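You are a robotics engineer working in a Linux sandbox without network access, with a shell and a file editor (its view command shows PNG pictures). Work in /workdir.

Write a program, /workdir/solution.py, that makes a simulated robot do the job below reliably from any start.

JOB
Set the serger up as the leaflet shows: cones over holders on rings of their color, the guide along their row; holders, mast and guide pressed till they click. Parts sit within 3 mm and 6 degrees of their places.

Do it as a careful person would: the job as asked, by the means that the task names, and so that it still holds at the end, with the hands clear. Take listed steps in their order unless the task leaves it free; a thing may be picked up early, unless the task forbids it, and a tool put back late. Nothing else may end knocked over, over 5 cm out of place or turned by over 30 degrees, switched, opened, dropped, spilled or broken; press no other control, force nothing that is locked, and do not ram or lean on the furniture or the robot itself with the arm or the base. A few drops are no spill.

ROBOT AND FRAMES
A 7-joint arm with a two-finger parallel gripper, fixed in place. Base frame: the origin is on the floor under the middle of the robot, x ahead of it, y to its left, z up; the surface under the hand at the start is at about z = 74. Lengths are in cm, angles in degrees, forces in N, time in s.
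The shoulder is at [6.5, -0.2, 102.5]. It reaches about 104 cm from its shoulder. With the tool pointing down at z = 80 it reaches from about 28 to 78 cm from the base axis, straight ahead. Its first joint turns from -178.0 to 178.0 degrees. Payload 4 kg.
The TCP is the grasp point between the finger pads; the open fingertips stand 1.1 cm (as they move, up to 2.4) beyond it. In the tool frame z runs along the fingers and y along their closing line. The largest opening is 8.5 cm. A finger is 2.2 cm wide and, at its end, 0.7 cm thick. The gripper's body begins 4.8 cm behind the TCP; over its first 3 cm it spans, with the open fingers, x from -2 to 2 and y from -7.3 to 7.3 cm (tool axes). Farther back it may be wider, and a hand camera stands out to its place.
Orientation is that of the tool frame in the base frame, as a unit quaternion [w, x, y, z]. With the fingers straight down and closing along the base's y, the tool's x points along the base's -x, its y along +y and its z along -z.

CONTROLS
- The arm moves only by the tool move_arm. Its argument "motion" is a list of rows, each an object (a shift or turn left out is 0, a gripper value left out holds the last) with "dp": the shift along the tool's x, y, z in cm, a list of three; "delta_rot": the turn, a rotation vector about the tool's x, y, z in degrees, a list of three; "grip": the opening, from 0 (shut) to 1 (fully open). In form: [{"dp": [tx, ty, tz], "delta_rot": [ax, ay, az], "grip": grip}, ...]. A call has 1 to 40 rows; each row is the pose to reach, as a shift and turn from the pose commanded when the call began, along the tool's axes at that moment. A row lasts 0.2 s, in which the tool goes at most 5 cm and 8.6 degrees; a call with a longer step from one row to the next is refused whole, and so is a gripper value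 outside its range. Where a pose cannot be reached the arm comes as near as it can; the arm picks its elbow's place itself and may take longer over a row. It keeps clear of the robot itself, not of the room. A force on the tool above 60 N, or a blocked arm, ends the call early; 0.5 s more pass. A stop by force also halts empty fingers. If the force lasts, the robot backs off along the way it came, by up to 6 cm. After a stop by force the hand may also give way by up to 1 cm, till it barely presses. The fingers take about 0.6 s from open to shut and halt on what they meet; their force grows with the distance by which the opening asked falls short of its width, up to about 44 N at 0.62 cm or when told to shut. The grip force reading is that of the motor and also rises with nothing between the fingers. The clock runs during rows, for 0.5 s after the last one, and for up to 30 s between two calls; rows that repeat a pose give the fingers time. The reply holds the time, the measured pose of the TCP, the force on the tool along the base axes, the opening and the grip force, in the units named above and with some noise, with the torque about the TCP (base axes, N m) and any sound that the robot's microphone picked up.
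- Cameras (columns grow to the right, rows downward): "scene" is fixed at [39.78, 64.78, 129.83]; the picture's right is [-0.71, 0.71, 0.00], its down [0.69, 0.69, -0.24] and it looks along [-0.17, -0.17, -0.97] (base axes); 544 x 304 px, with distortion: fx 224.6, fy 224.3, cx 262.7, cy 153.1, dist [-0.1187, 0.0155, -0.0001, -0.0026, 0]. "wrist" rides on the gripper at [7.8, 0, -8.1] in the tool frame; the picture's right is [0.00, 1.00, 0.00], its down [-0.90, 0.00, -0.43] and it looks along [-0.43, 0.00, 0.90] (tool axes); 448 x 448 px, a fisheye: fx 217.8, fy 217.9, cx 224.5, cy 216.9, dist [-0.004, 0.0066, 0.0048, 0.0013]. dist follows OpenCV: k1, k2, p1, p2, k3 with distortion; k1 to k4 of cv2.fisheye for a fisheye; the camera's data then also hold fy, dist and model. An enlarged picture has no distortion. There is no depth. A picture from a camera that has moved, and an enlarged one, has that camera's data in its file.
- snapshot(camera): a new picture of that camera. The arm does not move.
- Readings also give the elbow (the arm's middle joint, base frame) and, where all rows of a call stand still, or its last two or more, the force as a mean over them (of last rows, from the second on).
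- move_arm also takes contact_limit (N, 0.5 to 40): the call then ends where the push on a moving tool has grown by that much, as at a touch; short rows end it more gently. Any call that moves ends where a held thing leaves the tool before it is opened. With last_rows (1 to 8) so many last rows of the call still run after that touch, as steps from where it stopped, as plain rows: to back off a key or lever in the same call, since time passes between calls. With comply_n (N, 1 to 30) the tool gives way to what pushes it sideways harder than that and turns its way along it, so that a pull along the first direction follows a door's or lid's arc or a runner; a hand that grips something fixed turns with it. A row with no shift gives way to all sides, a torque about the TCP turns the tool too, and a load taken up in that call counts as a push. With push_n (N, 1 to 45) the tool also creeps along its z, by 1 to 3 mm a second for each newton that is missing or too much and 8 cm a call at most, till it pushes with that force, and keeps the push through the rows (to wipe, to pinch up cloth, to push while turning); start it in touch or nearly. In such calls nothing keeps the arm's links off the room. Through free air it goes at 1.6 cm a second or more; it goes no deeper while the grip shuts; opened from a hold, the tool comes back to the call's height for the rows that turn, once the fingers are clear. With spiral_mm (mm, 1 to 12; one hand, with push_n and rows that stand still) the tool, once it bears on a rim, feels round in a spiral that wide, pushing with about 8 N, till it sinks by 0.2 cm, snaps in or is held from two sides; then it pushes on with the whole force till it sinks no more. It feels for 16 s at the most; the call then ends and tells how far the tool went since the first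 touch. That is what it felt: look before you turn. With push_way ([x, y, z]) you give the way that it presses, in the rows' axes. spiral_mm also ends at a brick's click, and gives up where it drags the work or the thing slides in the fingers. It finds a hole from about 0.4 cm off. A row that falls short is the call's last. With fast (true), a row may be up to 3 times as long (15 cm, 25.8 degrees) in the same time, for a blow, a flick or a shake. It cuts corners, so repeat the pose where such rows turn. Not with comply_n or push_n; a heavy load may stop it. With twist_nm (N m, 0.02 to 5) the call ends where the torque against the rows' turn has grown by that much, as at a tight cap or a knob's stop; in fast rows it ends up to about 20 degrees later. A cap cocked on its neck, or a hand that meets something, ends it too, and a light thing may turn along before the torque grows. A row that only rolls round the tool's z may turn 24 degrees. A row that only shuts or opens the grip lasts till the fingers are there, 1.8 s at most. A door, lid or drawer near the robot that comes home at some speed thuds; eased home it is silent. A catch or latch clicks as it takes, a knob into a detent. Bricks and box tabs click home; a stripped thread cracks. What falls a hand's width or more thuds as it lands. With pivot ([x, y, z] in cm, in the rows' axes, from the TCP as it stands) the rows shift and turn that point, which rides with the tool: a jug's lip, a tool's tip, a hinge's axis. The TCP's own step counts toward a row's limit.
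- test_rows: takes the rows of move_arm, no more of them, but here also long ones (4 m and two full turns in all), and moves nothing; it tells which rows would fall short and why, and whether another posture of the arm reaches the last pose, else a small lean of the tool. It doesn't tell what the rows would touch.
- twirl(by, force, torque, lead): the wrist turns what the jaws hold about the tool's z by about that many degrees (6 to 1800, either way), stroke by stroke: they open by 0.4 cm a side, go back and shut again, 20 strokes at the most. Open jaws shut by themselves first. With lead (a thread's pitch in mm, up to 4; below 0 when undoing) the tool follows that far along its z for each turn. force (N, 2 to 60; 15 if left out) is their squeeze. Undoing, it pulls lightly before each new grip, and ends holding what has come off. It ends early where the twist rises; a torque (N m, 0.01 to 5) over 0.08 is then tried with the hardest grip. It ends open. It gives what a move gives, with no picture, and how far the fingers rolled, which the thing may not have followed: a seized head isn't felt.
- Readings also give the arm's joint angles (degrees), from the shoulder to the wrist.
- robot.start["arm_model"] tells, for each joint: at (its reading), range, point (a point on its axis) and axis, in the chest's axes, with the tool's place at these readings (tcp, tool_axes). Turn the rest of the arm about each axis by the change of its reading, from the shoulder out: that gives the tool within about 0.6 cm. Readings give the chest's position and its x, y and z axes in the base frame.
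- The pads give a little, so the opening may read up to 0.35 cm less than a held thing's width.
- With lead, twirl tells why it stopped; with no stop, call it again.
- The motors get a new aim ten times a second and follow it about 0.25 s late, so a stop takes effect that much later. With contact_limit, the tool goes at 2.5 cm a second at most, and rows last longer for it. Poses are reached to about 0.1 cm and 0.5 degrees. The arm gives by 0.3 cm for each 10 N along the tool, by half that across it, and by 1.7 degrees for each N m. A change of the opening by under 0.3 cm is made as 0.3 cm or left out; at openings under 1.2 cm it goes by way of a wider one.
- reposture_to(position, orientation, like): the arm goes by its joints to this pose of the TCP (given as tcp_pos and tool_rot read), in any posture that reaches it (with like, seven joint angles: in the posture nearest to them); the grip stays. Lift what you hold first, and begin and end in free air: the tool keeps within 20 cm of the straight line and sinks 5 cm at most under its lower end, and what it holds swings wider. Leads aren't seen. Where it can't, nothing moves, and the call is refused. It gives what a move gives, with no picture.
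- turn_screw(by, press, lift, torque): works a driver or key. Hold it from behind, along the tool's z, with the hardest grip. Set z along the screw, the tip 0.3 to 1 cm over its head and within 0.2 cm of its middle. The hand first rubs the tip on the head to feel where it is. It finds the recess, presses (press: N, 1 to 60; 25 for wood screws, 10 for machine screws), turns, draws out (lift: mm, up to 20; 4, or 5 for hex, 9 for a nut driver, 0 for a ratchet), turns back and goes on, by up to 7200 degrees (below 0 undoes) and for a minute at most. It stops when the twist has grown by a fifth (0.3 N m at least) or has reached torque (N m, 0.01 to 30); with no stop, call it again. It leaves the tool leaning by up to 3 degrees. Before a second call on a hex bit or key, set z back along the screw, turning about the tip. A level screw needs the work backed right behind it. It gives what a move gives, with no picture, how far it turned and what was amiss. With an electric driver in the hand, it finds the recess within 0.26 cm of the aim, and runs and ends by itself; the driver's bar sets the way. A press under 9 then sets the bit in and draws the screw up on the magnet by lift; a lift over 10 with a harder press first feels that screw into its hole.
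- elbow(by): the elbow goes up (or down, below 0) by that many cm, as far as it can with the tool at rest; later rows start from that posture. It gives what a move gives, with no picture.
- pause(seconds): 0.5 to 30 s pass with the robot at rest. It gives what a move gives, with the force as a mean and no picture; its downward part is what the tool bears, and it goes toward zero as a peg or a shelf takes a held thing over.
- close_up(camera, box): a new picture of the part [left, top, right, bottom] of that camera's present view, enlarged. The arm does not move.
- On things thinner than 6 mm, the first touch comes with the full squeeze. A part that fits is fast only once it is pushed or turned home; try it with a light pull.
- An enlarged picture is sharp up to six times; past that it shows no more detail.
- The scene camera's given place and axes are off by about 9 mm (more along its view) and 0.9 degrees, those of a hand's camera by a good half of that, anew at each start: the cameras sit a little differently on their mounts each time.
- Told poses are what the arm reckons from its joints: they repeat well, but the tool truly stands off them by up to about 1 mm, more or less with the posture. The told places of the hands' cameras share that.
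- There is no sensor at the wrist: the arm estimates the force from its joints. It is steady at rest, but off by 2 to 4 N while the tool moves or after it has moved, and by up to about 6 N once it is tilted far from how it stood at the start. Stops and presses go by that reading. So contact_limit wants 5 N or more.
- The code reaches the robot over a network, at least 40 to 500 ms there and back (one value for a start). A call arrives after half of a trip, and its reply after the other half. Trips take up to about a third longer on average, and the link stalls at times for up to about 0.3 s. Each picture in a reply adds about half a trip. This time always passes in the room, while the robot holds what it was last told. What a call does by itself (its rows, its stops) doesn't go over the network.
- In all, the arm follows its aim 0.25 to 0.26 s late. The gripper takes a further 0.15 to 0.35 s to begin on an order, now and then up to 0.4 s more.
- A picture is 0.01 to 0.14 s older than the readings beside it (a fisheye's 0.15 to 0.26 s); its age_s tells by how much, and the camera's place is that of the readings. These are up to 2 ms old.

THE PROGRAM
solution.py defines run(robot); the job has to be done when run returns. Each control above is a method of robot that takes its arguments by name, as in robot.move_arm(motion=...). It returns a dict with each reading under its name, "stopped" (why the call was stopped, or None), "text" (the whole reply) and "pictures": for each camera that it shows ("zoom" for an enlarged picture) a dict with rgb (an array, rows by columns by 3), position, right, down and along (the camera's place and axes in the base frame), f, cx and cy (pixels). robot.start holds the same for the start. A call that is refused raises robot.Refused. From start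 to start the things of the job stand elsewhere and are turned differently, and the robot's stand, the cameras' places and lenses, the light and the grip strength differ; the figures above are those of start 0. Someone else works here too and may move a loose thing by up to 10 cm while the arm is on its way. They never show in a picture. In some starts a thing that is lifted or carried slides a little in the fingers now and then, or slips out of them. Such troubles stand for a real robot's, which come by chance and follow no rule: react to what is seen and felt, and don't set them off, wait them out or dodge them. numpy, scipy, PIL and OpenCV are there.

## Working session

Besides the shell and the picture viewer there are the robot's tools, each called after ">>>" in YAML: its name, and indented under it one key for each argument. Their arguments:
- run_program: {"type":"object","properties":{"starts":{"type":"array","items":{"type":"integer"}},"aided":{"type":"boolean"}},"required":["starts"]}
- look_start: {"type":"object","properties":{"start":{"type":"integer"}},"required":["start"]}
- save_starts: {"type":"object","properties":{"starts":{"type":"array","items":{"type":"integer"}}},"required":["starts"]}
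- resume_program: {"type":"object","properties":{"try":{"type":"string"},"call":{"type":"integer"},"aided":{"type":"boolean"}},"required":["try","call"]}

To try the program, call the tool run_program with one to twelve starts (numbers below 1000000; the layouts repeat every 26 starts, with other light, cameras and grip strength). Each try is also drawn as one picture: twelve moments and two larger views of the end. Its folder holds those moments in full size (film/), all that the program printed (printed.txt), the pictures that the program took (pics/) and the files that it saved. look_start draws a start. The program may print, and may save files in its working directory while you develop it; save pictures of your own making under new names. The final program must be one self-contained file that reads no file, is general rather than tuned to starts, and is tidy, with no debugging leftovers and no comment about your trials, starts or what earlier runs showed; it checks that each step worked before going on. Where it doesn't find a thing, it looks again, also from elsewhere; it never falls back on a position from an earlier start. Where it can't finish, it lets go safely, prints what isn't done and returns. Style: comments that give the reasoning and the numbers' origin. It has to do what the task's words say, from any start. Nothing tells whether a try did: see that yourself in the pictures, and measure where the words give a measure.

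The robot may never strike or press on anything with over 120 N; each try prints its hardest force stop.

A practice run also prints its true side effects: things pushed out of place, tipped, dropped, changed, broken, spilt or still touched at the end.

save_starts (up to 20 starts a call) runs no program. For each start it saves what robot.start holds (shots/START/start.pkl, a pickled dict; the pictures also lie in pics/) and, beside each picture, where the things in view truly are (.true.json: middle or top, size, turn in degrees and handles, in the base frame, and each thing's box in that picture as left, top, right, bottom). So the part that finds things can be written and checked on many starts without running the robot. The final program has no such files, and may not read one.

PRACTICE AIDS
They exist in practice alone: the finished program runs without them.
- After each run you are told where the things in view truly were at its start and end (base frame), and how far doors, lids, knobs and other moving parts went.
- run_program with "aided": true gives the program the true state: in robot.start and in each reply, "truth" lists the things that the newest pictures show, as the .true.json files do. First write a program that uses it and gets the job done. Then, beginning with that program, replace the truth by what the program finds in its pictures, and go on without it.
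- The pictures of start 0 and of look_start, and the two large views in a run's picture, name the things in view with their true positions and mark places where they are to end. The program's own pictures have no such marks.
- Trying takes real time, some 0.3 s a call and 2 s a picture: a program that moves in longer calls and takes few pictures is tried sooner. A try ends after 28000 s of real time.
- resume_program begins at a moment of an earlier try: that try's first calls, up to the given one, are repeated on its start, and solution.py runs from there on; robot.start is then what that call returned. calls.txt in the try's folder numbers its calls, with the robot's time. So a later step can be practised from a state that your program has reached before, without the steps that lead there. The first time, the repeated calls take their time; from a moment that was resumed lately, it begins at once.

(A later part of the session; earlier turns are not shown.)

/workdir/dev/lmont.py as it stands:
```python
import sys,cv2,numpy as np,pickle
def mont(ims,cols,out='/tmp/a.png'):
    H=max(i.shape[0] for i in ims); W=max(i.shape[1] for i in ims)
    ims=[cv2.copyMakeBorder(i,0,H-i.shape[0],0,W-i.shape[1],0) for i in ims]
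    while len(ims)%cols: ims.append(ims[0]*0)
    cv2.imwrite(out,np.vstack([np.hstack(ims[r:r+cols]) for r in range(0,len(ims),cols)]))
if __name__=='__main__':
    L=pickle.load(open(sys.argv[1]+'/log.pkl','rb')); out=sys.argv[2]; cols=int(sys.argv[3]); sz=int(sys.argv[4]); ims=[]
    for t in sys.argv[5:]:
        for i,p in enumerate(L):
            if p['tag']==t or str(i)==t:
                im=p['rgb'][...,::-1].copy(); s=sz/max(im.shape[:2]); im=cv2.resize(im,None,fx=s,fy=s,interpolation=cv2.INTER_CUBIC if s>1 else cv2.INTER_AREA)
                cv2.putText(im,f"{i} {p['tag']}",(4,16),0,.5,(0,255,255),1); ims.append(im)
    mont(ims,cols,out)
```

```bash
cd /workdir; cat dev/p6_bench.py
```

```text
# ---------------------------------------------------------------- planning

OVERHEAD = TABLE + 37        # 8 cm over the tallest thing, the guide on its mast
LEANS = (0, 10, -10, 20, -20, 30, 36)        # the farthest parts are only reached with a lean
STEEP_LEANS = (45, -45, 60, -60)             # for setting up a part that lies on its side
ROBOT_BASE = chain((*SHOULDER[:2], 70, 9), (*SHOULDER[:2], 110, 9), 8)
MAST_IN_BLOCK = shift(z=BLOCK_HEIGHT - MAST_FOOT)
PINS = np.vstack([chain((x, 0, PLATE, 0.5), (x, 0, PIN_TOP - 0.4, 0.5), 5) for x in RING_X])


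def arm_balls(pose, opening):
    wrist, elbow = wrist_and_elbow(pose)
    return np.vstack([carry_balls(pose, np.vstack([finger_balls(opening), HAND_BALLS])),
                      chain((*wrist, 5), (*elbow, 5.5), 6)])


def raised(pose, z):
    """The pose lifted to at least that height, and drawn toward the robot as far as it has to be."""
    pose = shift(z=max(0, z - pose[2, 3])) @ pose
    outward = turn(z=azimuth(pose))[:3, 0]
    poses = (shift(*way * outward) @ pose for way in sorted(range(-30, 30, 2), key=abs))
    return next(filter(reachable, poses), pose)


def vantage(spot):
    """A pose over everything from which the hand points at the spot."""
    poses = [hand_pose(spot, bearing(spot - SHOULDER), lean)
             @ shift(z=(spot[2] - OVERHEAD) / np.cos(np.radians(lean)))
             for lean in (15, 20, 5, 28, -5, 36)]
    return next(filter(reachable, poses), raised(poses[0], OVERHEAD))


class Bench:
    """What is known of the things on the table, and which poses and paths keep clear of them."""

    def __init__(self):
        self.serger = None
        self.leaflet, self.block = Part(LEAFLET, 'white'), Part(BLOCK, 'brown')
        self.mast, self.guide, self.catcher = Part(MAST, 'black'), Part(GUIDE, 'white'), Part(CATCHER, 'teal')
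        self.cones = [Part(CONE, colour) for colour in COLOURS]
        self.holders = [Part(HOLDER, 'black') for _ in COLOURS]
        # Tall things first: once found, they can't be taken for the small ones.
        self.parts = [self.leaflet, self.block, self.mast, *self.cones, self.catcher, self.guide,
                      *self.holders]

    def set_serger(self, serger):
        self.serger = serger
        for holder, cone, x in zip(self.holders, self.cones, RING_X):
            holder.seat = cone.seat = serger @ shift(x, 0, PLATE)
        self.mast.seat = serger @ shift(*SOCKET) @ shift(z=-MAST_FOOT)
        self.guide.seat = self.mast.seat @ shift(z=MAST_SHOULDER)
        self.catcher.seat = serger @ shift(*TRAY)

    def clearances(self, balls, without=None):
        """Each ball's distance from the nearest thing on the table, or from the robot's base."""
        others = np.vstack([ROBOT_BASE, carry_balls(self.serger, PINS)] + [
            carry_balls(part.pose, part.kind.balls)
            for part in self.parts if part is not without and part.pose is not None])
        to_parts = (cdist(balls[:, :3], others[:, :3]) - others[:, 3]).min(axis=1)
        local = carry(inv(self.serger), balls[:, :3])[:, None]
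        outside = np.maximum(SERGER_BOXES[:, ::2] - local, local - SERGER_BOXES[:, 1::2])
        return np.minimum(to_parts, norm(np.maximum(outside, 0), axis=2).min(axis=1)) - balls[:, 3]

    def cost(self, part, place, grasp, slack=0.0):
        """How awkward it is to come straight down on the part at that place, with that grasp.
        The balls are a few millimetres too large; `slack` is how far they may overlap."""
        pose = place @ grasp
        if pose[2, 2] > -0.45 or not (reachable(pose) and reachable(shift(z=9) @ pose)):
            return np.inf
        balls = arm_balls(pose, part.kind.width + GAPE)
        if min(balls[:, 2] - balls[:, 3]) < TABLE:
            return np.inf
        room = np.min([self.clearances(balls + (0, 0, z, 0), part) for z in range(0, 27, 3)], axis=0)
        if room.min() < -slack:
            return np.inf
        sight = chain((*(pose @ CAMERA)[:3, 3], 0.5), (*place[:3, 3], 0.5), 20)[:14]
        return (10 * np.sum(np.maximum(2 - room, 0) ** 3)
                + 300 * (self.clearances(sight, part).min() < 0)
                + abs(wrap(hand_angles(pose)[0] - azimuth(pose))) / 10)

    def best_turn(self, part, place, grasp, slack=0.0):
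        """Of the turns that look the same, the one in which the part is easiest to put there."""
        places = [place @ turn(z=spin) for spin in range(0, 360, part.kind.period or 15)]
        return min(((self.cost(part, turned, grasp, slack), turned) for turned in places),
                   key=itemgetter(0))

    def best_grasp(self, part, start, goal):
        """The least cost of taking the part from start to goal, and the hand's pose in its frame."""
        kind = part.kind
        fingers = finger_balls(kind.width)
        least, best = np.inf, None
        for lean in LEANS + STEEP_LEANS * int(tilt_of(start) > 20):
            at_goal = None
            for point, heading, cost in kind.holds:
                # Leaning dips one corner of the fingertips; the grasp rises to make up for it.
                grasp = (shift(z=0.9 * abs(np.sin(np.radians(lean)))) @ hand_pose(point, heading, lean)
                         @ shift(z=kind.depth - fingertip(kind.width)))
                balls = carry_balls(start @ grasp, fingers)
                pose = shift(z=max(0, TABLE + 0.3 - min(balls[:, 2] - balls[:, 3]))) @ start @ grasp
                grasp = inv(start) @ pose
                cost += 3 * abs(lean) + 100 * sum(gap(pose, other)[1] < 25 for other in part.tried)
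                cost += self.cost(part, start, grasp, slack=0.3)
                if cost >= least:
                    continue
                if at_goal is None or kind.period:
                    at_goal, _ = self.best_turn(part, goal, grasp)
                if cost + at_goal < least:
                    least, best = cost + at_goal, grasp
        return least, best

    def rests(self, part):
        """Where the part can be set down, nearest first: spots that parts have left are on the table."""
        if part is self.mast:
            return [part.home if self.block.pose is None else self.block.pose @ MAST_IN_BLOCK]
        spots = sorted((other.home[:2, 3] for other in self.parts[3:] if other.home is not None),
                       key=lambda spot: norm(spot - part.last_seen[:2]))
        rests = [shift(*spot, TABLE) @ turn(z=yaw)
                 for spot in spots for yaw in range(0, part.kind.period or 1, 45)]
        return [rest for rest in rests
                if self.clearances(carry_balls(rest, part.kind.balls), part).min() > 1.5][:8]

    def plan(self, part):
        """The grasp, and where to take the part with it: to its seat or, if that is awkward,
        to a rest from which it can be gripped better."""
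        least, grasp = self.best_grasp(part, part.pose, part.seat)
        goal = part.seat
        for rest in self.rests(part) if least > 150 else []:
            first, other = self.best_grasp(part, part.pose, rest)
            if first < least - 100:
                cost = first + self.best_grasp(part, rest, part.seat)[0]
                if cost < least - 50:
                    least, grasp, goal = cost, other, rest
        if grasp is None:
            raise Setback('there is no room for the hand')
        return grasp, goal

    def route(self, start, goal, opening, part=None, hold=None, lowest=0.0):
        """Up, across and down, no higher than it takes to clear everything by 2.5 cm;
        where no height gives that much, the one with the most room."""
        def room(pose):
            if wrist_and_elbow(pose) is None:
                return -np.inf
            balls = arm_balls(pose, opening)
            if part is not None:
                balls = np.vstack([balls, carry_balls(pose @ hold, part.kind.balls)])
            return self.clearances(balls, part).min()

        best, needed = None, 0.8
        for z in np.arange(max(lowest, min(start[2, 3], goal[2, 3])), TABLE + 58, 3):
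            up = raised(start, z)
            corners = [up] + [raised(pose, 0) for pose in between(up, raised(goal, z), 8.0, 14.0)]
            across = [pose for pair in zip(corners, corners[1:]) for pose in between(*pair)]
            rise, fall = between(start, up), between(corners[-1], goal)
            spare = min(room(pose) for pair in zip(corners, corners[1:]) for pose in between(*pair, 2, 4))
            if (spare > needed and all(map(reachable, corners))
                    and min(map(room, rise + fall)) > min(0, room(rise[0]), room(goal)) - 0.5):
                best, needed = rise + across + fall, spare + 0.3
                if spare > 2.5:
                    break
        if best is None:
            raise Setback('there is no free way')
        return best


# ---------------------------------------------------------------- looking

# Spots to look at, in the serger's frame: behind the rings, in front, then all around.
SEARCH_SPOTS = ((16, 24), (-6, 10), (0, 42), (0, -40), (20, 0), (-16, 28), (-16, -8), (-14, -34),
                (20, -32), (0, -64), (0, 64))
SCAN_RADIUS = 27
# The share of an outline that lies on edges is 0.7 to 0.9 for a part (the mast, which mirrors
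# the table, gives 0.2 less), up to 0.3 on the bare table and up to 0.6 in clutter.
FOUND = 0.45


def found_anew(kind):
    return FOUND if kind is MAST else 0.65


class Eyes:
    """Keeps the bench's knowledge up to date with the wrist camera."""

    def __init__(self, robot, arm, bench):
        self.robot, self.arm, self.bench = robot, arm, bench
        self.mount, self.cast = np.eye(4), np.ones(3)
        self.lens = View(robot.start['pictures']['wrist'], self.mount)
        self.lens.told = inv(arm.pose) @ self.lens.told          # so it projects from the tool's frame
        self.lens.remount(self.mount)

    def look(self, points=None, margin=0.0):
        """The whole fisheye picture, or an enlargement of the points with `margin` cm around."""
        if points is None:
            picture = self.robot.snapshot(camera='wrist')['pictures']['wrist']
        else:
            points = carry(inv(self.arm.pose), points)
            size = min(self.lens.rgb.shape[:2]) - 1
            pixels = np.clip(self.lens.project(points), 0, size)
            border = self.lens.focal[0] * margin / norm(points - self.lens.eye, axis=1).min()
            half = np.clip(np.ptp(pixels, axis=0).max() / 2 + border, size / 12, size / 2)
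            middle = np.clip((pixels.min(axis=0) + pixels.max(axis=0)) / 2, half, size - half)
            box = np.r_[middle - half, middle + half].round().astype(int).tolist()
            picture = self.robot.close_up(camera='wrist', box=box)['pictures']['zoom']
        view = View(picture, self.mount)
        globe = lathe((-0.7, 0.7), (0, 1), (0.7, 0.7))[::4]
        for ball in carry_balls(self.arm.pose, np.vstack([finger_balls(self.arm.opening), HAND_BALLS[:2]])):
            view.cover(ball[:3] + ball[3] * globe)
        return view

    def find_serger(self):
        """Looks around from high up until the rings show, then calibrates on them."""
        self.arm.follow([shift(z=z) @ self.arm.pose
                         for z in np.linspace(0, OVERHEAD + 7 - self.arm.pose[2, 3], 10)[1:]])
        lookouts = [hand_pose(SHOULDER + carry(turn(z=around), (45, 0, 14)), around, 20)
                    for around in (25, -25, 65, 0, 45, -55, 95)]
        self.arm.unwind(lookouts[0])
        for lookout in lookouts:
            self.arm.go(lookout)
            rough = spot_rings(self.look())
            if rough is not None and self.calibrate(rough):
                return
        raise Setback("the serger's rings are nowhere to be seen")

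    def calibrate(self, rough):
        """Views with different turns of the hand tell the mount's error from the serger's pose."""
        views = []
        for eye, heading, lean in (((-2, 6, 48), 10, 25), ((0, 8, 42), -80, 10),
                                   ((-8, 4, 42), 0, 30), ((0, 3, 42), 95, 15)):
            self.arm.go(raised(rough @ hand_pose(eye, heading, lean) @ shift(*-CAMERA[:3, 3]), 0))
            views.append(self.look(carry(rough, slab(31, 8, PLATE, PLATE)), 1.5))
        serger, mount, agreeing = fit_rings(views, rough, self.mount, (1.0, 0.6, 0.35), True)
        if agreeing < 600:                   # of 1152
            return False
        self.bench.set_serger(serger)
        self.mount = mount
        self.lens.remount(mount)
        plate = carry(serger, [lathe((PLATE, 1.9)) + (x, 0, 0) for x in RING_X])
        grey = np.median([lookup(view.rgb, view.project(plate)) for view in views], axis=(0, 1, 2))
        self.cast = grey / grey.mean() / PLATE_GREY
        return True

    def inspect(self, kind, pose, play):
        return fit_outline([self.look(kind.corners(pose), play[0] + 0.5)], kind, pose, play)

    def inspect_loose(self, kind, pose, needed=FOUND):
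        """The exact pose of a part that rests near `pose`; None if there is none."""
        size = np.ptp(kind.corners(pose)[:, :2], axis=0).max()
        reach, spin = max(1.2, size / 12), 100 / size * bool(kind.period or tilt_of(pose) > 20)
        pose, share = self.inspect(kind, pose, (reach, reach, 0, 0, 0, spin))
        return pose if share > needed else None

    def hover(self, spot):
        arm = self.arm
        arm.follow(self.bench.route(arm.pose, vantage(spot), arm.opening, lowest=OVERHEAD))
        if arm.opening < FULL_OPENING - 0.5:
            arm.grip(FULL_OPENING)           # open fingers hide the least

    def overview(self, spot, radius):
        """A picture of the table around a spot. Parts that have left their places are forgotten."""
        bench = self.bench
        view = self.look(spot + lathe((0, radius)))
        for box in SERGER_BOXES:
            view.cover(carry(bench.serger, box_corners(box)))
        known = [part for part in bench.parts if part.pose is not None]
        shapes = [silhouette(view, part.kind, part.pose) for part in known]
        alone = view.clear * (np.sum(shapes, axis=0) == 1)
        for part, shape in zip(known, shapes):
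            corners = view.project(part.kind.corners(part.pose))
            if (part.seated or part.kind in (MAST, LEAFLET) or norm((part.last_seen - spot)[:2]) > radius
                    or corners.min() < 0 or corners.max() > len(shape) or alone[shape > 0].mean() < 0.7):
                continue
            coloured, _ = colour_layers(view, self.cast, part.paint)
            if np.average(coloured, weights=alone * shape) < 0.6:
                part.update(self.inspect_loose(part.kind, part.pose))
        if bench.block.pose is None and not bench.mast.seated:
            bench.mast.update(None)
        return view

    def candidates(self, part, view, spot):
        bench, stances, radius = self.bench, part.kind.stances(), SCAN_RADIUS
        if part is bench.mast:               # steel mirrors the table, but it can only stand in a hole
            holes = [] if bench.block.pose is None else [bench.block.pose @ MAST_IN_BLOCK, part.seat]
            return [hole for hole in holes if norm(hole[:3, 3] - spot) < radius]
        if part is bench.leaflet:            # it stands behind the parts and faces the robot's side
            stances = [turn(z=bearing(bench.serger[:, 0]) - yaw) for yaw in range(54, 127, 4)]
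            spot, radius = carry(bench.serger, (28, 25, 0)), 22
        layers = colour_layers(view, self.cast, part.paint)
        return islice(sightings(view, layers, part.kind, stances, spot, radius), 3)

    def scan(self, spot):
        """Looks down on a spot and finds the missing parts that stand on the table around it."""
        self.hover(spot)
        view = self.overview(spot, SCAN_RADIUS)
        for part in sorted(self.bench.parts, key=lambda part: part.pose is None):
            if part.pose is None:
                poses = (self.inspect_loose(part.kind, pose, found_anew(part.kind))
                         for pose in self.candidates(part, view, spot))
                part.update(next((pose for pose in poses if pose is not None), None))
            if part.pose is not None:
                view.clear *= 1 - silhouette(view, part.kind, part.pose)

    def scan_for_tumbled(self, spot):
        """Looks at a spot from four sides, for parts that have fallen over or onto something."""
        bench, views = self.bench, []
        for offset in lathe((0, 15))[::9]:
            self.hover(spot + offset)
            views.append(self.look(spot + lathe((0, 20))))
            for box in SERGER_BOXES[SERGER_BOXES[:, 5] > PLATE]:
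                views[-1].cover(carry(bench.serger, box_corners(box)))
        layers = [level_grid(spot, 22, 0.8, TABLE + z).reshape(-1, 3) for z in np.arange(0.7, 16, 1.2)]
        for part in [part for part in bench.parts[2:] if part.pose is None]:
            known = [other for other in bench.parts if other.pose is not None]
            masks = []
            for view in views:               # where something else is in the picture, colour says less
                alone = view.clear * ~np.any([silhouette(view, p.kind, p.pose) for p in known], axis=0)
                coloured, _ = colour_layers(view, self.cast, part.paint)
                masks.append(np.where(alone, coloured, 0.3 + 0.4 * coloured))
            cells = [layer[bench.clearances(np.c_[layer, np.zeros(len(layer))]) > 0.3] for layer in layers]
            for pose in tumbled_sightings(views, masks, part.kind, cells):
                pose, share = fit_any_side(views, part.kind, pose)
                if share > 0.9 * found_anew(part.kind):
                    part.update(pose)
                    break

    def search(self, wanted=None):
        """Scans one spot after the other, nearest to the wanted part first, until all are found."""
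        bench = self.bench
        spots = [carry(bench.serger, (x, y, 0)) for x, y in SEARCH_SPOTS]
        if wanted is None:
            needed, scans = bench.parts, [(self.scan, spot) for spot in spots]
        else:
            needed = [wanted] + [part for part in bench.parts[2:] if part.home is not None]
            near = [part.last_seen for part in needed[1:] if part is wanted or part.pose is None]
            spots.sort(key=lambda spot: min((norm(spot - other) for other in near), default=0))
            scans = [pair for group in (near, spots)
                     for pair in product((self.scan, self.scan_for_tumbled), group)]
        for scan, spot in scans:
            with suppress(Setback):
                scan(spot)
            if all(part.pose is not None for part in needed):
                break
```

```bash
cd /workdir; cat dev/p7_job.py dev/hook.py dev/drop.py dev/cfg.py dev/off.py dev/mk.sh dev/b.sh dev/lg.sh
```

```text
# ---------------------------------------------------------------- the job

SETBACKS = 8                 # as many are put up with in each step of the leaflet
# Where a part is tried on its pin or socket, whose chamfers take up about a millimetre.
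PROBES = np.vstack([np.zeros((2, 3)), lathe((0, 0.15))[::6], lathe((0, 0.3))[::3]])


class Job:
    def __init__(self, robot):
        self.robot = robot
        self.arm, self.bench = Arm(robot), Bench()
        self.eyes = Eyes(robot, self.arm, self.bench)
        self.hold = None                     # the held part's pose in the tool's frame

    def pick(self, part, grasp):
        arm, bench, eyes, kind = self.arm, self.bench, self.eyes, part.kind
        part.tried.append(part.pose @ grasp)
        # At this height the fingertips are still 1.5 cm over the part.
        hover = kind.corners(part.pose)[:, 2].max() + 4 - (part.pose @ grasp)[2, 3]
        arm.grip(kind.width + GAPE)
        arm.follow(bench.route(arm.pose, raised(shift(z=hover + 5) @ part.pose @ grasp, 0), arm.opening))
        # Someone may have moved things meanwhile, so each step down begins with a new look.
        for height in (hover, 0):
            known = [other for other in bench.parts if other.pose is not None]
            eyes.overview(part.last_seen, 18)
            if part.pose is not None:
                part.update(eyes.inspect_loose(kind, part.pose))
            if any(other.pose is None for other in known):
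                raise Setback('things are no longer where they were')
            if arm.feel(shift(z=height) @ part.pose @ grasp) > 0.4:
                part.update(None)
                raise Setback('the hand met something on its way down')
        arm.settle(part.pose @ grasp)
        arm.grip(0)
        if not 0.4 * kind.width < arm.opening < kind.width + 0.6:
            part.update(None)
            raise Setback('the fingers did not close on it')
        self.hold, arm.held_width = inv(arm.pose) @ part.pose, arm.opening
        arm.go(shift(z=6) @ arm.pose, step=1.5)      # enough to draw a cone off a holder's pin
        self.measure_hold(kind)

    def measure_hold(self, kind):
        """Finds the part in the fingers. A narrow fit is the most exact; wider ones show a slide."""
        pose, pads = self.arm.pose @ self.hold, self.arm.pose @ shift(z=1)
        views = [self.eyes.look(kind.corners(pose), 1.0)]
        if kind in (MAST, GUIDE):            # long parts: enlarge the end that has to fit
            views.append(self.eyes.look(carry(pose, lathe((0, 1.5), (3, 1.5))), 0.5))
        spin, sway = bool(kind.period), kind in (MAST, CATCHER)
        best, most = pose, 0.0
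        for play in ((0.25, 0.25, 0.1, sway, sway, 2 * spin), (1.0, 0.25, 1.2, 2, 8, 4 * spin),
                     (2.0, 0.25, 2.5, 5, 30, 6 * spin)):
            fitted, share = fit_outline(views, kind, pose, play, pads)
            if share > most + 0.06:
                best, most = fitted, share
        if most < 0.35:
            raise Setback('it cannot be made out in the fingers')
        self.hold = inv(self.arm.pose) @ best
        return best

    def measure_seat(self, kind, seat, pose):
        """Seen from where the part's pose was just measured, so that the camera's errors cancel."""
        view = self.eyes.look(kind.landmark.corners(seat), 1.0)
        view.clear *= 1 - silhouette(view, kind, pose)
        seen, share = fit_outline([view], kind.landmark, seat, (0.5, 0.5, 0, 0, 0, 0))
        return seen if share > FOUND else seat

    def carry_over(self, part, place):
        """Takes the part to just over a place; returns the place in the turn that suits the hand."""
        arm, bench, kind = self.arm, self.bench, part.kind
        cost, place = bench.best_turn(part, place, inv(self.hold), slack=0.5)
        if cost == np.inf:
            raise Setback('there is no room for the hand at its place')
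        over = shift(z=kind.entry + 3.5) @ place @ inv(self.hold)
        hanging = TABLE + 2 + norm(self.hold[:3, 3])         # a lying part swings down as it is set up
        arm.follow(bench.route(arm.pose, over, arm.opening, part, self.hold, hanging))
        self.measure_hold(kind)
        return place

    def push(self, force, rows=8, **options):
        down = -self.arm.pose[2, :3]
        self.arm.send([self.arm.pose] * rows, push_n=force, push_way=down.tolist(), **options)

    def enter(self, kind, seat):
        """Lowers the part a little past the top of its pin or socket, feeling around if it catches."""
        arm = self.arm
        for x, y, _ in PROBES if kind is MAST else PROBES[1::4]:
            goal = shift(x, y, kind.entry + 0.6) @ seat @ inv(self.hold)
            arm.go(goal, step=1.0)
            arm.settle(goal, self.hold[:3, 3])
            # The spiral is no use on the mast: its foot sticks while the hand circles.
            if arm.feel(shift(z=-1.5) @ arm.pose, step=0.2) > 0.4 and kind is not MAST:
                self.push(8, spiral_mm=5)
            offset = (inv(seat) @ self.measure_hold(kind))[:3, 3]
            if offset[2] < kind.entry - 0.5 and norm(offset[:2]) < 0.8:
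                return
            arm.go(shift(z=kind.entry + 0.6 - offset[2]) @ arm.pose, step=1.0)
        raise Setback('it does not go into its place')

    def lower(self, place):
        """Down until the part bears on something; 0.25 cm past its place give about 7 N."""
        height = (self.arm.pose @ self.hold)[2, 3] - place[2, 3]
        self.arm.feel(shift(z=-height - 0.25) @ self.arm.pose, step=0.3)

    def press(self):
        """Presses ever harder, up to the 45 N that a push fit may take (task), until it clicks."""
        for force in (18, 30, 40, 45):
            if not self.arm.clicked:
                self.push(force)
        if not self.arm.clicked:             # the reading may be 6 N high; 0.25 cm more add 8 N
            self.arm.send([shift(z=-0.25) @ self.arm.pose] * 4)
        self.push(2, rows=6)                 # takes the strain off the arm

    def let_go(self):
        self.arm.grip(self.arm.opening + 1.3)
        self.hold = None
        self.arm.go(raised(shift(z=9) @ self.arm.pose, 0), step=2.0)

    def seat(self, part):
        kind = part.kind
        seat = self.carry_over(part, part.seat)
        seat = self.measure_seat(kind, seat, self.arm.pose @ self.hold)
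        self.arm.clicked = False
        self.enter(kind, seat)
        self.lower(seat)
        if kind.clicks:
            self.press()
        part.update(self.measure_hold(kind))
        self.let_go()
        self.check(part, seat)

    def check(self, part, seat):
        """The part has to stay within 3 mm and 6 degrees with the hand off it. One that has
        clicked is held in place, so there the limit only has to catch a gross miss."""
        kind = part.kind
        pose, share = self.eyes.inspect(kind, part.pose, (0.6, 0.6, 1.0, 2, 2, 6 * bool(kind.period)))
        part.update(pose if share > FOUND else None)
        if part.pose is None:
            raise Setback('it is not where it was put')
        if kind.clicks and not self.arm.clicked:
            raise Setback('it has not clicked')
        miss = inv(seat if kind.clicks else self.measure_seat(kind, seat, pose)) @ pose
        angle = max(tilt_of(miss), abs(bearing(miss[:, 0])) * bool(kind.period))
        if norm(miss[:2, 3]) > (0.7 if kind.clicks else 0.3) or abs(miss[2, 3]) > 0.6 or angle > 5:
            raise Setback('it does not sit true')
        part.seated = True

    def set_down(self, part, rest):
        rest = self.carry_over(part, rest)
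        if part.kind is MAST:
            self.enter(MAST, rest)
        else:
            self.arm.go(shift(z=1.5) @ rest @ inv(self.hold), step=1.5)
        self.lower(rest)
        part.update(rest)
        self.let_go()

    def free_the_hand(self, part):
        """After a setback: sets down what is still held, and backs away."""
        for rest in self.bench.rests(part) if self.arm.held_width else []:
            with suppress(Setback, self.robot.Refused):
                return self.set_down(part, rest)
            if not self.arm.held_width:
                break
        with suppress(Setback, self.robot.Refused):
            if self.arm.held_width:          # no rest was reached: down onto whatever is below
                self.arm.feel(shift(z=TABLE - self.arm.pose[2, 3]) @ self.arm.pose)
        if self.hold is not None:
            part.update(self.arm.pose @ self.hold)
            part.update(None)
        with suppress(Setback, self.robot.Refused):
            self.let_go()

    def attempt(self, part):
        self.eyes.search(part)
        if part.pose is None:
            raise Lost(f'the {part} is nowhere to be seen')
        grasp, goal = self.bench.plan(part)
        self.pick(part, grasp)
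        if goal is part.seat:
            self.seat(part)
        else:
            self.set_down(part, goal)

    def install(self, parts):
        """One step of the leaflet. A part that gives trouble waits until the others have had
        their turn, since they may be what is in its way."""
        queue = list(parts)
        for _ in range(len(parts) + SETBACKS):
            part = queue.pop(0)
            try:
                self.attempt(part)
            except (Setback, self.robot.Refused) as setback:
                print(f'{part}: {setback}')
                self.free_the_hand(part)
            if not part.seated:
                queue.append(part)
            if not queue:
                return
        raise Lost(f'the {queue[0]} could not be seated')

    def work(self):
        bench = self.bench
        self.eyes.find_serger()
        self.eyes.search()
        # The row is filled from its far end, so the hand never has to reach over a seated cone.
        for parts in (bench.holders[::-1], bench.cones[::-1], [bench.mast], [bench.guide], [bench.catcher]):
            self.install(parts)
        self.eyes.hover(bench.catcher.home[:3, 3])


def run(robot):
    job = Job(robot)
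    try:
        job.work()
    except (Lost, Setback, robot.Refused) as reason:
        print(f'Stopped: {reason}.')
    missing = [str(part) for part in job.bench.parts if part.kind.holds and not part.seated]
    print('Not in place: ' + ', '.join(missing) if missing else 'The serger is set up.')


# ================= development hooks
import pickle as _pk, time as _tm
_LOG=[]
_OUT=open('log.txt','w',buffering=1)
_print=print
def _log(*a): _print(*a,file=_OUT)
def print(*a): _print(*a); _log('>>>',*a)
class _Spy:
    def __init__(s,r): s._r=r; s.start=r.start; s.Refused=r.Refused; s.n=0; s.last=r.start; s.truth=r.start.get('truth'); s.seen={}
    def __getattr__(s,name):
        f=getattr(s._r,name)
        def call(**k):
            import sys
            r=f(**k); s.n+=1
            st=[]; fr=sys._getframe(1)
            while fr and fr.f_code.co_name not in('run','_run'): st.append(fr.f_code.co_name); fr=fr.f_back
            st='>'.join([x for x in st[::-1] if x not in('send','follow','<lambda>','<genexpr>','work','attempt')])
            if r.get('truth') is not None: s.truth=r['truth']
            if 'tcp_pos' in r:
                s.last=r
                ex={a:b for a,b in r.items() if a not in('time_s','tcp_pos','tool_rot','ft_force','ft_torque','grip_width','finger_force','joint angles','elbow','chest position','chest axes','text','pictures','truth','mean force') and not a.startswith(('joints allow','stopped in')) and b is not None}
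                if 'stopped' in ex: ex['stopped']=ex['stopped'].replace('the force on the tool changed by as much as was asked','TOUCH').split('; the commanded')[0]
                T=shift(); T[:3,:3]=Rotation.from_quat(np.roll(r['tool_rot'],-1)).as_matrix()
                _log(f"  #{s.n} {r['time_s']:.0f}s {st} p{r['tcp_pos']} a{np.round(hand_angles(T),1).tolist()} F{r['ft_force']} w{r['grip_width']} f{r['finger_force']:.0f} j3={r['joint angles'][2]:.0f}",{a:b for a,b in k.items() if a not in('motion','position','orientation','like','push_way')} or '',ex or '')
            for c,p in (r.get('pictures') or {}).items():
                p=dict(p); p['rgb']=cv2.imencode('.jpg',np.asarray(p['rgb'])[...,::-1],[1,97,cv2.IMWRITE_JPEG_SAMPLING_FACTOR,cv2.IMWRITE_JPEG_SAMPLING_FACTOR_444])[1]
                J=_JOB[0] if _JOB else None
                p.update(n=s.n,tag=st,truth=r.get('truth'),tcp=s.last['tcp_pos'],rot=s.last['tool_rot'],w=s.last['grip_width'],mount=J.eyes.mount,serger=J.bench.serger,white=J.eyes.cast,parts=[(q.kind.name,q.paint,q.pose,q.seated) for q in J.bench.parts],fits=[])
                _LOG.append(p); _log(f"  #{s.n} pic {len(_LOG)-1} {st}")
            return r
        return call
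_JOB=[]
_fo=fit_outline
_NM={'holder':'cone holder','cone':'serger cone','mast':'thread mast','guide':'thread guide'}
def fit_outline(views,kind,pose,play,frame=None):
    F,sh=_fo(views,kind,pose,play,frame); J=_JOB[0]
    for v,p in zip(views,_LOG[-len(views):]):
        P,_=outline(v,kind,F); p['fits'].append((v.project(carry(F,P)),np.full(len(P),sh>FOUND))); p.setdefault('args',[]).append((kind.name,pose,play,frame,F,sh,len(views)))
    ts=[t for t in (J.robot.truth or []) if t['name']==_NM.get(kind.name,kind.name)]; c=np.vstack(kind.pieces); c=carry(F,(c.min(0)+c.max(0))/2); tr=''
    if ts: t=min(ts,key=lambda t:norm(c-t['centre'])); tr=f"truth off {c-t['centre']} tilt {t['tilt']}"
    B=inv(J.arm.pose) if frame is not None else np.eye(4)
    _log(f"     fit {kind.name} {sh:.2f} at {(inv(J.bench.serger)@F)[:3,3]} tilt {tilt_of(F):.1f} moved {(B@F-B@pose)[:3,3]} {Rotation.from_matrix((B@F@inv(B@pose))[:3,:3]).as_rotvec(degrees=True).round(1)} {tr}")
    return F,sh
_init=Job.__init__
def _i(s,*a): _JOB.append(s); _init(s,*a)
Job.__init__=_i
_run=run
def run(robot):
    np.set_printoptions(precision=2,suppress=True,linewidth=200)
    try: _run(_Spy(robot))
    finally: _pk.dump(_LOG,open('log.pkl','wb')); _log('cpu %.0f'%_tm.process_time())
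_chk=Job.check
def _c(s,part,seat):
    import sys
    def tr(fr,ev,arg):
        if fr.f_code is not _chk.__code__: return None
        if ev in('return','exception') and 'miss' in fr.f_locals: _log('     miss',part.kind.name,fr.f_locals['miss'][:3,3],'%.1f'%fr.f_locals.get('angle',-1))
        return tr
    sys.settrace(tr)
    try: _chk(s,part,seat)
    finally: sys.settrace(None)
Job.check=_c
# development only: lets chosen parts go in mid-carry, once each
_rs=np.random.default_rng(); _done=set(); _co=Job.carry_over
def _carry(s,part,place):
    if part.kind.name in DROP and part not in _done and sum(q.kind is part.kind for q in _done)<DROP[part.kind.name]:
        _done.add(part); f=s.arm.follow
        def follow(poses):
            del s.arm.follow
            n=min(_rs.integers(3,max(4,len(poses)-1)),20)
            s.arm.send(poses[:n]); s.arm.send([s.arm.pose]*4,grip=s.arm.opening+1.5); s.arm.held_width=None
            raise Setback('DROPPED')
        s.arm.follow=follow
    return _co(s,part,place)
Job.carry_over=_carry
DROP={'cone':4}
import sys,pickle,time
sys.path.insert(0,'/workdir/dev')
for f in ('p1_base','p2_arm','p3_view','p4_parts','p5_fit'): exec(open(f'/workdir/dev/{f}.py').read())
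from lmont import mont
np.set_printoptions(precision=2,suppress=True,linewidth=200)
NAMES={'cone holder':HOLDER,'serger cone':CONE,'thread mast':MAST,'mast block':BLOCK,'thread guide':GUIDE,'trim catcher':CATCHER}
def load(r): return pickle.load(open(f'/workdir/runs/{r}/log.pkl','rb'))
def tool(p):
    T=shift(*p['tcp']); T[:3,:3]=Rotation.from_quat(np.roll(p['rot'],-1)).as_matrix(); return T
def mk(p,mount=None):
    q=dict(p); q['rgb']=cv2.imdecode(p['rgb'],1)[...,::-1]
    v=View(q,p['mount'] if mount is None else mount); v.clear=np.ones(v.rgb.shape[:2],np.float32)
    if hasattr(v,'hide_hand'): v.hide_hand(tool(p),p['w'])
    else:
      for b in carry_balls(tool(p),np.vstack([finger_balls(p['w']),HAND_BALLS[:2]])):
        paint(v.clear,v.project(b[:3]+b[3]*lathe((-.7,.7),(0,1),(.7,.7))[::4]),0)
    return v
def tpose(t): return shift(*t['centre'][:2],t['foot_top_z'][0])@turn(z=t['yaw'])
def draw(v,items,txt='',size=448,gain=1.3):
    im=np.clip(v.rgb[...,::-1]*gain*(0.6+0.4*v.clear[...,None])+(1-v.clear[...,None])*(0,0,40),0,255).astype(np.uint8); s=size/max(im.shape[:2]); im=cv2.resize(im,None,fx=s,fy=s)
    for k,T,c in items:
        P,_=outline(v,k,T)
        for u in v.project(carry(T,P)): cv2.circle(im,tuple(np.round((u+.5)*s-.5).astype(int)),1,c,-1)
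    cv2.putText(im,txt,(3,13),0,.45,(0,255,255),1); return im
def rv(T): return Rotation.from_matrix(T[:3,:3]).as_rotvec(degrees=True)
S12=(0,1,2,3,4,6,8,9,10,11,12,13)
def white_of(L):
    i=[i for i,p in enumerate(L) if 'fish' in p['tag']][0]; S=L[i]['serger']; c=[]
    for p in L[i-4:i]:
        v=mk(p,L[i]['mount']); P=np.vstack([lathe((PLATE,1.9))+(x,0,0) for x in RING_X])
        c.append(np.median(lookup(v.rgb,v.project(carry(S,P))[None])[0],0))
    c=np.mean(c,0); return c/c.mean()
exec(open('/workdir/dev/p6_bench.py').read())
def bench_of(p):
    b=Bench(); b.serger=p['serger']
    for q,(a,c,T,s) in zip(b.parts,p['parts']): q.pose=T; q.seated=s
    return b
cd /workdir/dev; cat p1_base.py p2_arm.py p3_view.py p4_parts.py p5_fit.py "$@" > ../solution.py; python -m py_compile ../solution.py
sh /workdir/dev/mk.sh p6_bench.py p7_job.py hook.py
# lg.sh RUN from to : condensed log between two call numbers
awk -v a=$2 -v b=$3 '/^  #/{n=substr($1,2)+0} n>=a&&n<=b' /workdir/runs/$1/log.txt | grep -v " pic " | sed -E "s/install>//; s/ j3=-?[0-9]+//; s/\{'contact_limit': 7.0\}//; s/'stopped': 'stopped in //; s/ +/ /g; s/, /,/g; s/\[ /[/g; s/ \]/]/g" | cut -c1-${4:-170}
```

```bash
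cd /workdir; ls runs | tail -8; ls runs/022*|head -30; for r in runs/022*; do echo == $r; grep -nE ">>>|tumbled" $r/log.txt | grep -E ">>>" | cut -c1-120; done; cat dev/pm.py dev/sub.py
```

```text
021_start8
021_start9
022_start12
022_start15
022_start19
022_start20
022_start21
022_start22
runs/022_start12:
calls.txt
film
film.png
log.pkl
log.txt
pics
printed.txt
solution.py

runs/022_start15:
calls.txt
film
film.png
log.pkl
log.txt
pics
printed.txt
solution.py

runs/022_start19:
calls.txt
film
film.png
log.pkl
log.txt
pics
printed.txt
solution.py

== runs/022_start12
282:>>> blue cone: DROPPED
299:>>> green cone: things are no longer where they were
327:>>> red cone: DROPPED
575:>>> yellow cone: DROPPED
1198:>>> green cone: DROPPED
1545:>>> Stopped: the red cone is nowhere to be seen.
1546:>>> Not in place: mast, yellow cone, red cone, green cone, trim catcher, guide
== runs/022_start15
293:>>> blue cone: DROPPED
323:>>> green cone: DROPPED
490:>>> red cone: DROPPED
700:>>> yellow cone: the arm stopped short (out of reach)
855:>>> blue cone: the arm stopped short (out of reach)
985:>>> green cone: there is no room for the hand
1145:>>> Stopped: the red cone is nowhere to be seen.
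1146:>>> Not in place: mast, yellow cone, red cone, green cone, blue cone, trim catcher, guide
== runs/022_start19
274:>>> blue cone: DROPPED
300:>>> green cone: DROPPED
326:>>> red cone: DROPPED
540:>>> yellow cone: things are no longer where they were
1082:>>> yellow cone: DROPPED
1219:>>> yellow cone: there is no room for the hand
1224:>>> yellow cone: there is no room for the hand
1229:>>> yellow cone: there is no room for the hand
1234:>>> yellow cone: there is no room for the hand
1237:>>> Stopped: the yellow cone could not be seated.
1238:>>> Not in place: mast, yellow cone, trim catcher, guide
== runs/022_start20
267:>>> blue cone: things are no longer where they were
295:>>> green cone: DROPPED
325:>>> red cone: DROPPED
355:>>> yellow cone: DROPPED
381:>>> blue cone: DROPPED
1406:>>> Stopped: the blue cone is nowhere to be seen.
1407:>>> Not in place: mast, blue cone, trim catcher, guide
== runs/022_start21
281:>>> blue cone: DROPPED
311:>>> green cone: DROPPED
553:>>> red cone: DROPPED
841:>>> yellow cone: DROPPED
1635:>>> Stopped: the green cone is nowhere to be seen.
1636:>>> Not in place: mast, yellow cone, red cone, green cone, trim catcher, guide
== runs/022_start22
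164:>>> holder: things are no longer where they were
293:>>> blue cone: DROPPED
358:>>> green cone: DROPPED
594:>>> red cone: DROPPED
853:>>> yellow cone: the arm stopped short (out of reach)
1220:>>> Stopped: the green cone is nowhere to be seen.
1221:>>> Not in place: mast, yellow cone, red cone, green cone, trim catcher, guide
import sys,cv2,numpy as np,pickle
sys.path.insert(0,'/workdir/dev')
from lmont import mont
L=pickle.load(open(sys.argv[1]+'/log.pkl','rb')); cols=int(sys.argv[2]); sz=int(sys.argv[3]); ims=[]
for t in sys.argv[4:]:
    for i,p in enumerate(L):
        if (t in p['tag']) or str(i)==t or ('-' in t and t[0].isdigit() and int(t.split('-')[0])<=i<=int(t.split('-')[1])):
            im=cv2.imdecode(p['rgb'],1); s=sz/max(im.shape[:2]); im=cv2.resize(im,None,fx=s,fy=s,interpolation=cv2.INTER_CUBIC if s>1 else cv2.INTER_AREA)
            for u,ok in p.get('fits',[]):
                for q,o in zip(u,ok): cv2.circle(im,tuple(np.round(np.clip((q+.5)*s-.5,-99,9999)).astype(int)),1,(0,255,0) if o else (0,0,255),-1)
            cv2.putText(im,f"{i} {p['tag'][-int(sz/9):]}",(4,14),0,.45,(0,255,255),1); ims.append(im)
mont(ims,cols,'/tmp/a.png')
def sub(f,a,b):
    f='/workdir/dev/'+f; s=open(f).read(); assert s.count(a)==1,(s.count(a),a); open(f,'w').write(s.replace(a,b))
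```

```bash
cd /workdir; sh dev/b.sh; grep -E "scan_for_tumbled|fit |>>>" runs/022_start12/log.txt | grep -vE "hover" | sed -n '1,400p' | awk '/>>> red cone: DROPPED/{f=1} f' | cut -c1-150 | head -90
```

```text
>>> red cone: DROPPED
     fit cone 0.24 at [-5.56 12.63  0.  ] tilt 0.0 moved [-0.22  0.19  0.  ] [0. 0. 0.] truth off [ 0.62 -2.41  3.03] tilt 96
     fit cone 0.22 at [-6.89 16.03  0.  ] tilt 0.0 moved [ 0.28 -0.03  0.  ] [0. 0. 0.] truth off [-0.7   1.    3.03] tilt 96
     fit cone 0.26 at [-5.09 12.37  0.  ] tilt 0.0 moved [ 0.19 -0.09  0.  ] [0. 0. 0.] truth off [ 1.09 -2.67  3.03] tilt 96
  #236 pic 95 install>search>scan_for_tumbled>look
  #238 pic 96 install>search>scan_for_tumbled>look
  #240 pic 97 install>search>scan_for_tumbled>look
  #242 pic 98 install>search>scan_for_tumbled>look
     fit cone 0.31 at [-5.81 14.37  0.46] tilt 7.9 moved [ 0.16 -0.43  0.13] [4.  3.3 0.9] truth off [ 0.94 -0.17  3.44] tilt 96
     fit cone 0.28 at [-10.35  12.64   6.4 ] tilt 97.1 moved [-0.69  1.38  0.14] [ 1.   0.7 -5.6] truth off [ 1.17 -1.12  3.22] tilt 96
     fit cone 0.30 at [-4.92 16.26 11.08] tilt 161.9 moved [-0.24 -0.53  0.22] [-0.8 -5.9 -0.2] truth off [ 0.21 -0.13  3.33] tilt 96
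     fit cone 0.24 at [ 0.33 15.09  5.19] tilt 82.0 moved [-0.27  0.49 -0.09] [-1.6  0.   5.8] truth off [ 1.04 -0.14  3.46] tilt 96
     fit cone 0.30 at [-5.81 14.37  0.46] tilt 7.9 moved [ 0. -0.  0.] [0. 0. 0.] truth off [ 0.94 -0.17  3.44] tilt 96
     fit cone 0.32 at [-5.81 14.38  0.72] tilt 7.1 moved [ 0.12 -0.48  0.1 ] [5.2 1.8 1.4] truth off [ 0.86 -0.17  3.71] tilt 96
     fit cone 0.27 at [-10.28  12.59   6.49] tilt 93.0 moved [-0.41  1.51  0.12] [ 0.6  2.  -7.3] truth off [ 1.21 -0.93  3.7 ] tilt 96
     fit cone 0.32 at [-5.1  17.08 12.1 ] tilt 164.4 moved [ 0.6  -1.05 -0.32] [-3.7 -2.5 -1. ] truth off [0.73 0.6  4.27] tilt 96
     fit cone 0.23 at [ 0.49 15.44  5.67] tilt 84.5 moved [0.15 0.47 0.05] [-0.9 -0.2  3.2] truth off [ 1.2  -0.13  3.71] tilt 96
     fit cone 0.31 at [-5.1  17.08 12.1 ] tilt 164.4 moved [ 0. -0.  0.] [-0. -0.  0.] truth off [0.73 0.6  4.27] tilt 96
     fit cone 0.29 at [-5.52 13.85  0.74] tilt 5.4 moved [0.47 0.69 0.13] [-0.1  0.1 -0. ] truth off [ 0.19 -1.43  3.75] tilt 96
     fit cone 0.26 at [-1.95 13.26  5.96] tilt 87.0 moved [-0.82 -0.22  0.53] [ 3.3 -6.4  3. ] truth off [-1.23 -1.06  3.75] tilt 96
     fit cone 0.28 at [-6.67 13.33 11.96] tilt 176.1 moved [ 0.32  0.6  -0.13] [ 4.  -4.1  1. ] truth off [-0.57 -1.33  3.94] tilt 96
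     fit cone 0.29 at [-12.25  14.39   5.89] tilt 86.3 moved [-0.02  0.05 -0.08] [ 0.5 -0.6 -0.3] truth off [-0.57 -1.12  3.75] tilt 96
     fit cone 0.29 at [-12.25  14.38   5.89] tilt 86.3 moved [-0.    0.01 -0.  ] [ 0. -0.  0.] truth off [-0.57 -1.13  3.75] tilt 96
  #244 pic 99 install>search>scan_for_tumbled>look
  #246 pic 100 install>search>scan_for_tumbled>look
  #248 pic 101 install>search>scan_for_tumbled>look
  #250 pic 102 install>search>scan_for_tumbled>look
     fit cone 0.29 at [-5.89 15.42  1.36] tilt 12.8 moved [0.86 0.24 0.14] [-2.7  8.9 -0.7] truth off [-0.25 -0.7   4.25] tilt 96
     fit cone 0.26 at [-1.05 14.18  6.39] tilt 83.9 moved [ 0.   -0.25 -0.11] [ 1.1 -1.8 -1.9] truth off [-0.36 -0.7   4.47] tilt 96
     fit cone 0.30 at [-6.11 13.76 11.79] tilt 171.0 moved [ 0.09 -0.5   0.35] [-3.  -2.3 -0.8] truth off [-0.37 -0.54  3.83] tilt 96
     fit cone 0.28 at [-11.91  14.64   7.09] tilt 94.2 moved [0.03 0.04 0.01] [-1.3 -0.   5. ] truth off [-0.28 -1.24  4.18] tilt 96
     fit cone 0.30 at [-6.11 13.76 11.79] tilt 171.1 moved [ 0. -0.  0.] [-0. -0. -0.] truth off [-0.38 -0.54  3.82] tilt 96
     fit cone 0.34 at [-7.02 14.27  3.59] tilt 82.3 moved [ 0.12 -0.28 -0.78] [-8.4 -2.6 -1.6] truth off [-0.32 -3.26 -1.27] tilt 0
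     fit cone 0.27 at [-0.1  16.46  5.34] tilt 101.6 moved [-0.11  0.2   0.69] [ 2.  -6.5  1.8] truth off [-0.21 -3.71 -1.37] tilt 0
     fit cone 0.30 at [-4.   23.93  5.4 ] tilt 105.0 moved [-1.05 -0.3   0.19] [-1.2 -0.4  0.6] truth off [-1.3  -3.65 -1.63] tilt 0
     fit cone 0.24 at [-10.08  21.24   2.54] tilt 69.8 moved [-0.47 -0.03 -0.03] [-0.6  2.3 -1. ] truth off [-0.71 -3.7  -1.16] tilt 0
     fit cone 0.34 at [-7.04 14.28  3.59] tilt 82.3 moved [-0.01 -0.01 -0.  ] [-0. -0.  0.] truth off [-0.33 -3.25 -1.27] tilt 0
     fit cone 0.30 at [-5.99 14.97  1.8 ] tilt 11.6 moved [ 0.73  0.52 -0.23] [-1.8  7.2 -0.5] truth off [-0.22 -1.1   4.71] tilt 96
     fit cone 0.25 at [-1.03 14.18  6.48] tilt 84.4 moved [ 0.   -0.22  0.  ] [ 1.1 -1.9 -1.9] truth off [-0.35 -0.75  4.52] tilt 96
     fit cone 0.30 at [-6.13 13.75 11.73] tilt 170.9 moved [ 0.05 -0.43  0.56] [-1.9 -2.3 -0.5] truth off [-0.38 -0.53  3.77] tilt 96
     fit cone 0.28 at [-12.01  14.54   6.78] tilt 89.5 moved [-0.13  0.04  0.38] [-2.2  4.   3.8] truth off [-0.34 -1.21  4.33] tilt 96
     fit cone 0.31 at [-6.11 13.75 11.73] tilt 170.9 moved [ 0.02 -0.    0.01] [ 0.  -0.3  0. ] truth off [-0.39 -0.53  3.77] tilt 96
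     fit mast block 0.80 at [ 3.12 34.1   0.  ] tilt 0.0 moved [-0.02 -0.06  0.  ] [ 0.   0.  -0.2] 
     fit cone 0.26 at [-4.86 11.87  0.  ] tilt 0.0 moved [ 0.42 -0.56  0.  ] [0. 0. 0.] truth off [ 1.31 -3.18  3.03] tilt 96
     fit cone 0.23 at [-5.92 13.29  0.  ] tilt 0.0 moved [-0.1   0.21  0.  ] [0. 0. 0.] truth off [ 0.27 -1.74  3.03] tilt 96
     fit cone 0.28 at [-7.76 14.04  0.  ] tilt 0.0 moved [-0.16  0.03  0.  ] [0. 0. 0.] truth off [-1.57 -0.99  3.03] tilt 96
     fit cone 0.25 at [-3.96 14.24  0.  ] tilt 0.0 moved [0.85 0.28 0.  ] [0. 0. 0.] truth off [ 2.22 -0.8   3.03] tilt 96
     fit cone 0.30 at [-4.17 14.94  0.  ] tilt 0.0 moved [0.13 0.45 0.  ] [0. 0. 0.] truth off [ 2.02 -0.11  3.03] tilt 96
  #282 pic 120 install>search>scan_for_tumbled>look
  #284 pic 121 install>search>scan_for_tumbled>look
  #286 pic 122 install>search>scan_for_tumbled>look
  #288 pic 123 install>search>scan_for_tumbled>look
     fit cone 0.30 at [-6.35 15.2   1.32] tilt 9.9 moved [-0.23 -0.16 -0.23] [ 1.1 -3.2  0.3] truth off [ 0.51 -0.52  4.26] tilt 96
     fit cone 0.29 at [-11.04  11.62   6.94] tilt 93.2 moved [-0.43  1.25 -0.27] [ 1.1 -1.6 -2. ] truth off [ 0.4  -1.72  4.13] tilt 96
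     fit cone 0.30 at [-5.42 14.84 12.33] tilt 175.1 moved [ 0.35 -1.02 -0.14] [-10.2  -3.2  -2.7] truth off [ 0.49 -0.58  4.32] tilt 96
     fit cone 0.25 at [-0.53 15.66  6.02] tilt 86.5 moved [-0.37  0.22  0.39] [ 2.  -1.9 -4.8] truth off [ 0.5  -1.35  3.85] tilt 96
     fit cone 0.30 at [-6.35 15.2   1.32] tilt 9.9 moved [ 0. -0. -0.] [-0. -0. -0.] truth off [ 0.51 -0.52  4.27] tilt 96
     fit cone 0.28 at [-6.57 15.13  1.09] tilt 8.4 moved [0.01 0.01 0.32] [-0.1  1.1 -0. ] truth off [-0.45 -0.7   4.06] tilt 96
     fit cone 0.23 at [-1.08 14.28  6.84] tilt 89.7 moved [ 0.06 -0.06 -0.01] [-0.1  0.3 -0. ] truth off [-0.41 -0.63  4.37] tilt 96
     fit cone 0.30 at [-6.48 14.5  12.39] tilt 177.2 moved [ 0.43 -0.84  0.06] [-8.2 -5.1 -2.2] truth off [-0.5  -0.7   4.37] tilt 96
     fit cone 0.26 at [-12.3   14.09   7.18] tilt 93.1 moved [-0.18  0.31 -0.31] [ 0.  -2.4  3.3] truth off [-0.61 -1.38  4.38] tilt 96
     fit cone 0.30 at [-6.49 14.5  12.39] tilt 177.2 moved [-0. -0. -0.] [-0. -0.  0.] truth off [-0.51 -0.7   4.37] tilt 96
     fit cone 0.30 at [-6.08 14.91  1.85] tilt 11.4 moved [0.53 0.34 0.11] [-3.5  7.2 -0.9] truth off [-0.51 -1.02  4.78] tilt 96
     fit cone 0.25 at [-1.49 14.19  7.04] tilt 88.1 moved [-0.34 -0.39 -0.04] [ 0.3 -0.2 -1. ] truth off [-0.83 -0.81  4.73] tilt 96
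     fit cone 0.32 at [-6.53 14.59 12.57] tilt 171.1 moved [ 0.37 -1.45  0.24] [-17.7  -5.5  -4.7] truth off [-0.38 -1.3   4.6 ] tilt 96
     fit cone 0.27 at [-12.39  13.93   7.52] tilt 92.7 moved [-0.34  0.16 -0.18] [-0.1 -0.9  1.5] truth off [-0.69 -1.38  4.76] tilt 96
     fit cone 0.31 at [-6.53 14.58 12.54] tilt 171.1 moved [-0.01  0.01  0.02] [0. 0. 0.] truth off [-0.38 -1.31  4.58] tilt 96
  #290 pic 124 install>search>scan_for_tumbled>look
  #292 pic 125 install>search>scan_for_tumbled>look
  #294 pic 126 install>search>scan_for_tumbled>look
  #296 pic 127 install>search>scan_for_tumbled>look
     fit cone 0.28 at [-5.5  13.42  0.96] tilt 19.3 moved [0.   0.47 0.  ] [ 0. -0.  0.] truth off [-1.08 -1.15  3.68] tilt 96
     fit cone 0.27 at [-2.97 14.18  8.78] tilt 110.2 moved [-0.07 -0.55 -0.85] [-0.9  0.  -3.2] truth off [-1.97 -0.92  4.37] tilt 96
     fit cone 0.30 at [-9.35 14.16 11.51] tilt 164.5 moved [-0.3   0.38 -0.2 ] [6.7 2.4 1.9] truth off [-1.68 -0.72  3.68] tilt 96
     fit cone 0.28 at [-12.88  13.35   4.38] tilt 70.5 moved [-0.77  0.72 -0.2 ] [ 0.3  0.4 -2.8] truth off [-1.49 -1.63  3.73] tilt 96
     fit cone 0.30 at [-9.35 14.16 11.51] tilt 164.5 moved [ 0.  0. -0.] [ 0. -0.  0.] truth off [-1.68 -0.72  3.68] tilt 96
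     fit cone 0.28 at [-5.57 13.19  1.01] tilt 20.5 moved [-0.14  0.36 -0.  ] [-0.8 -5.3 -0.2] truth off [-0.99 -0.77  3.69] tilt 96
     fit cone 0.26 at [-2.91 14.16  8.6 ] tilt 110.4 moved [ 0.08 -0.58 -0.44] [ 1.8 -0.3 -5.5] truth off [-1.91 -0.96  4.17] tilt 96
     fit cone 0.31 at [-9.7  14.14 11.18] tilt 159.9 moved [-0.68  0.41 -0.02] [5.7 5.9 1.5] truth off [-1.61 -0.82  3.49] tilt 96
     fit cone 0.26 at [-12.96  15.02   4.33] tilt 71.2 moved [ 0.15 -0.39 -0.06] [ 0.3 -1.3  4.2] truth off [-1.6  -0.81  3.62] tilt 96
     fit cone 0.31 at [-9.7  14.11 11.16] tilt 159.9 moved [-0.03  0.02  0.02] [0.2 0.2 0.1] truth off [-1.61 -0.82  3.46] tilt 96
     fit cone 0.28 at [-5.5  13.47  1.08] tilt 20.1 moved [ 0.    0.32 -0.  ] [-0.  0. -0.] truth off [-1.17 -1.16  3.77] tilt 96
     fit cone 0.27 at [-2.61 12.58  7.56] tilt 109.1 moved [-0.68  0.32  0.45] [-1.4 -0.6  8. ] truth off [-1.39 -0.82  3.25] tilt 96
     fit cone 0.30 at [-9.66 14.15 11.13] tilt 160.1 moved [-0.47  0.09  0.22] [2.4 2.8 0.6] truth off [-1.59 -0.94  3.43] tilt 96
     fit cone 0.28 at [-12.94  15.06   4.28] tilt 71.1 moved [-0.14 -0.22  0.06] [ 0.9 -0.9  0.2] truth off [-1.59 -0.86  3.57] tilt 96
     fit cone 0.31 at [-9.66 14.15 11.12] tilt 160.1 moved [-0.01 -0.    0.01] [-0.  0. -0.] truth off [-1.59 -0.94  3.42] tilt 96
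  #298 pic 128 install>search>scan_for_tumbled>look
  #300 pic 129 install>search>scan_for_tumbled>look
  #302 pic 130 install>search>scan_for_tumbled>look
  #304 pic 131 install>search>scan_for_tumbled>look
```

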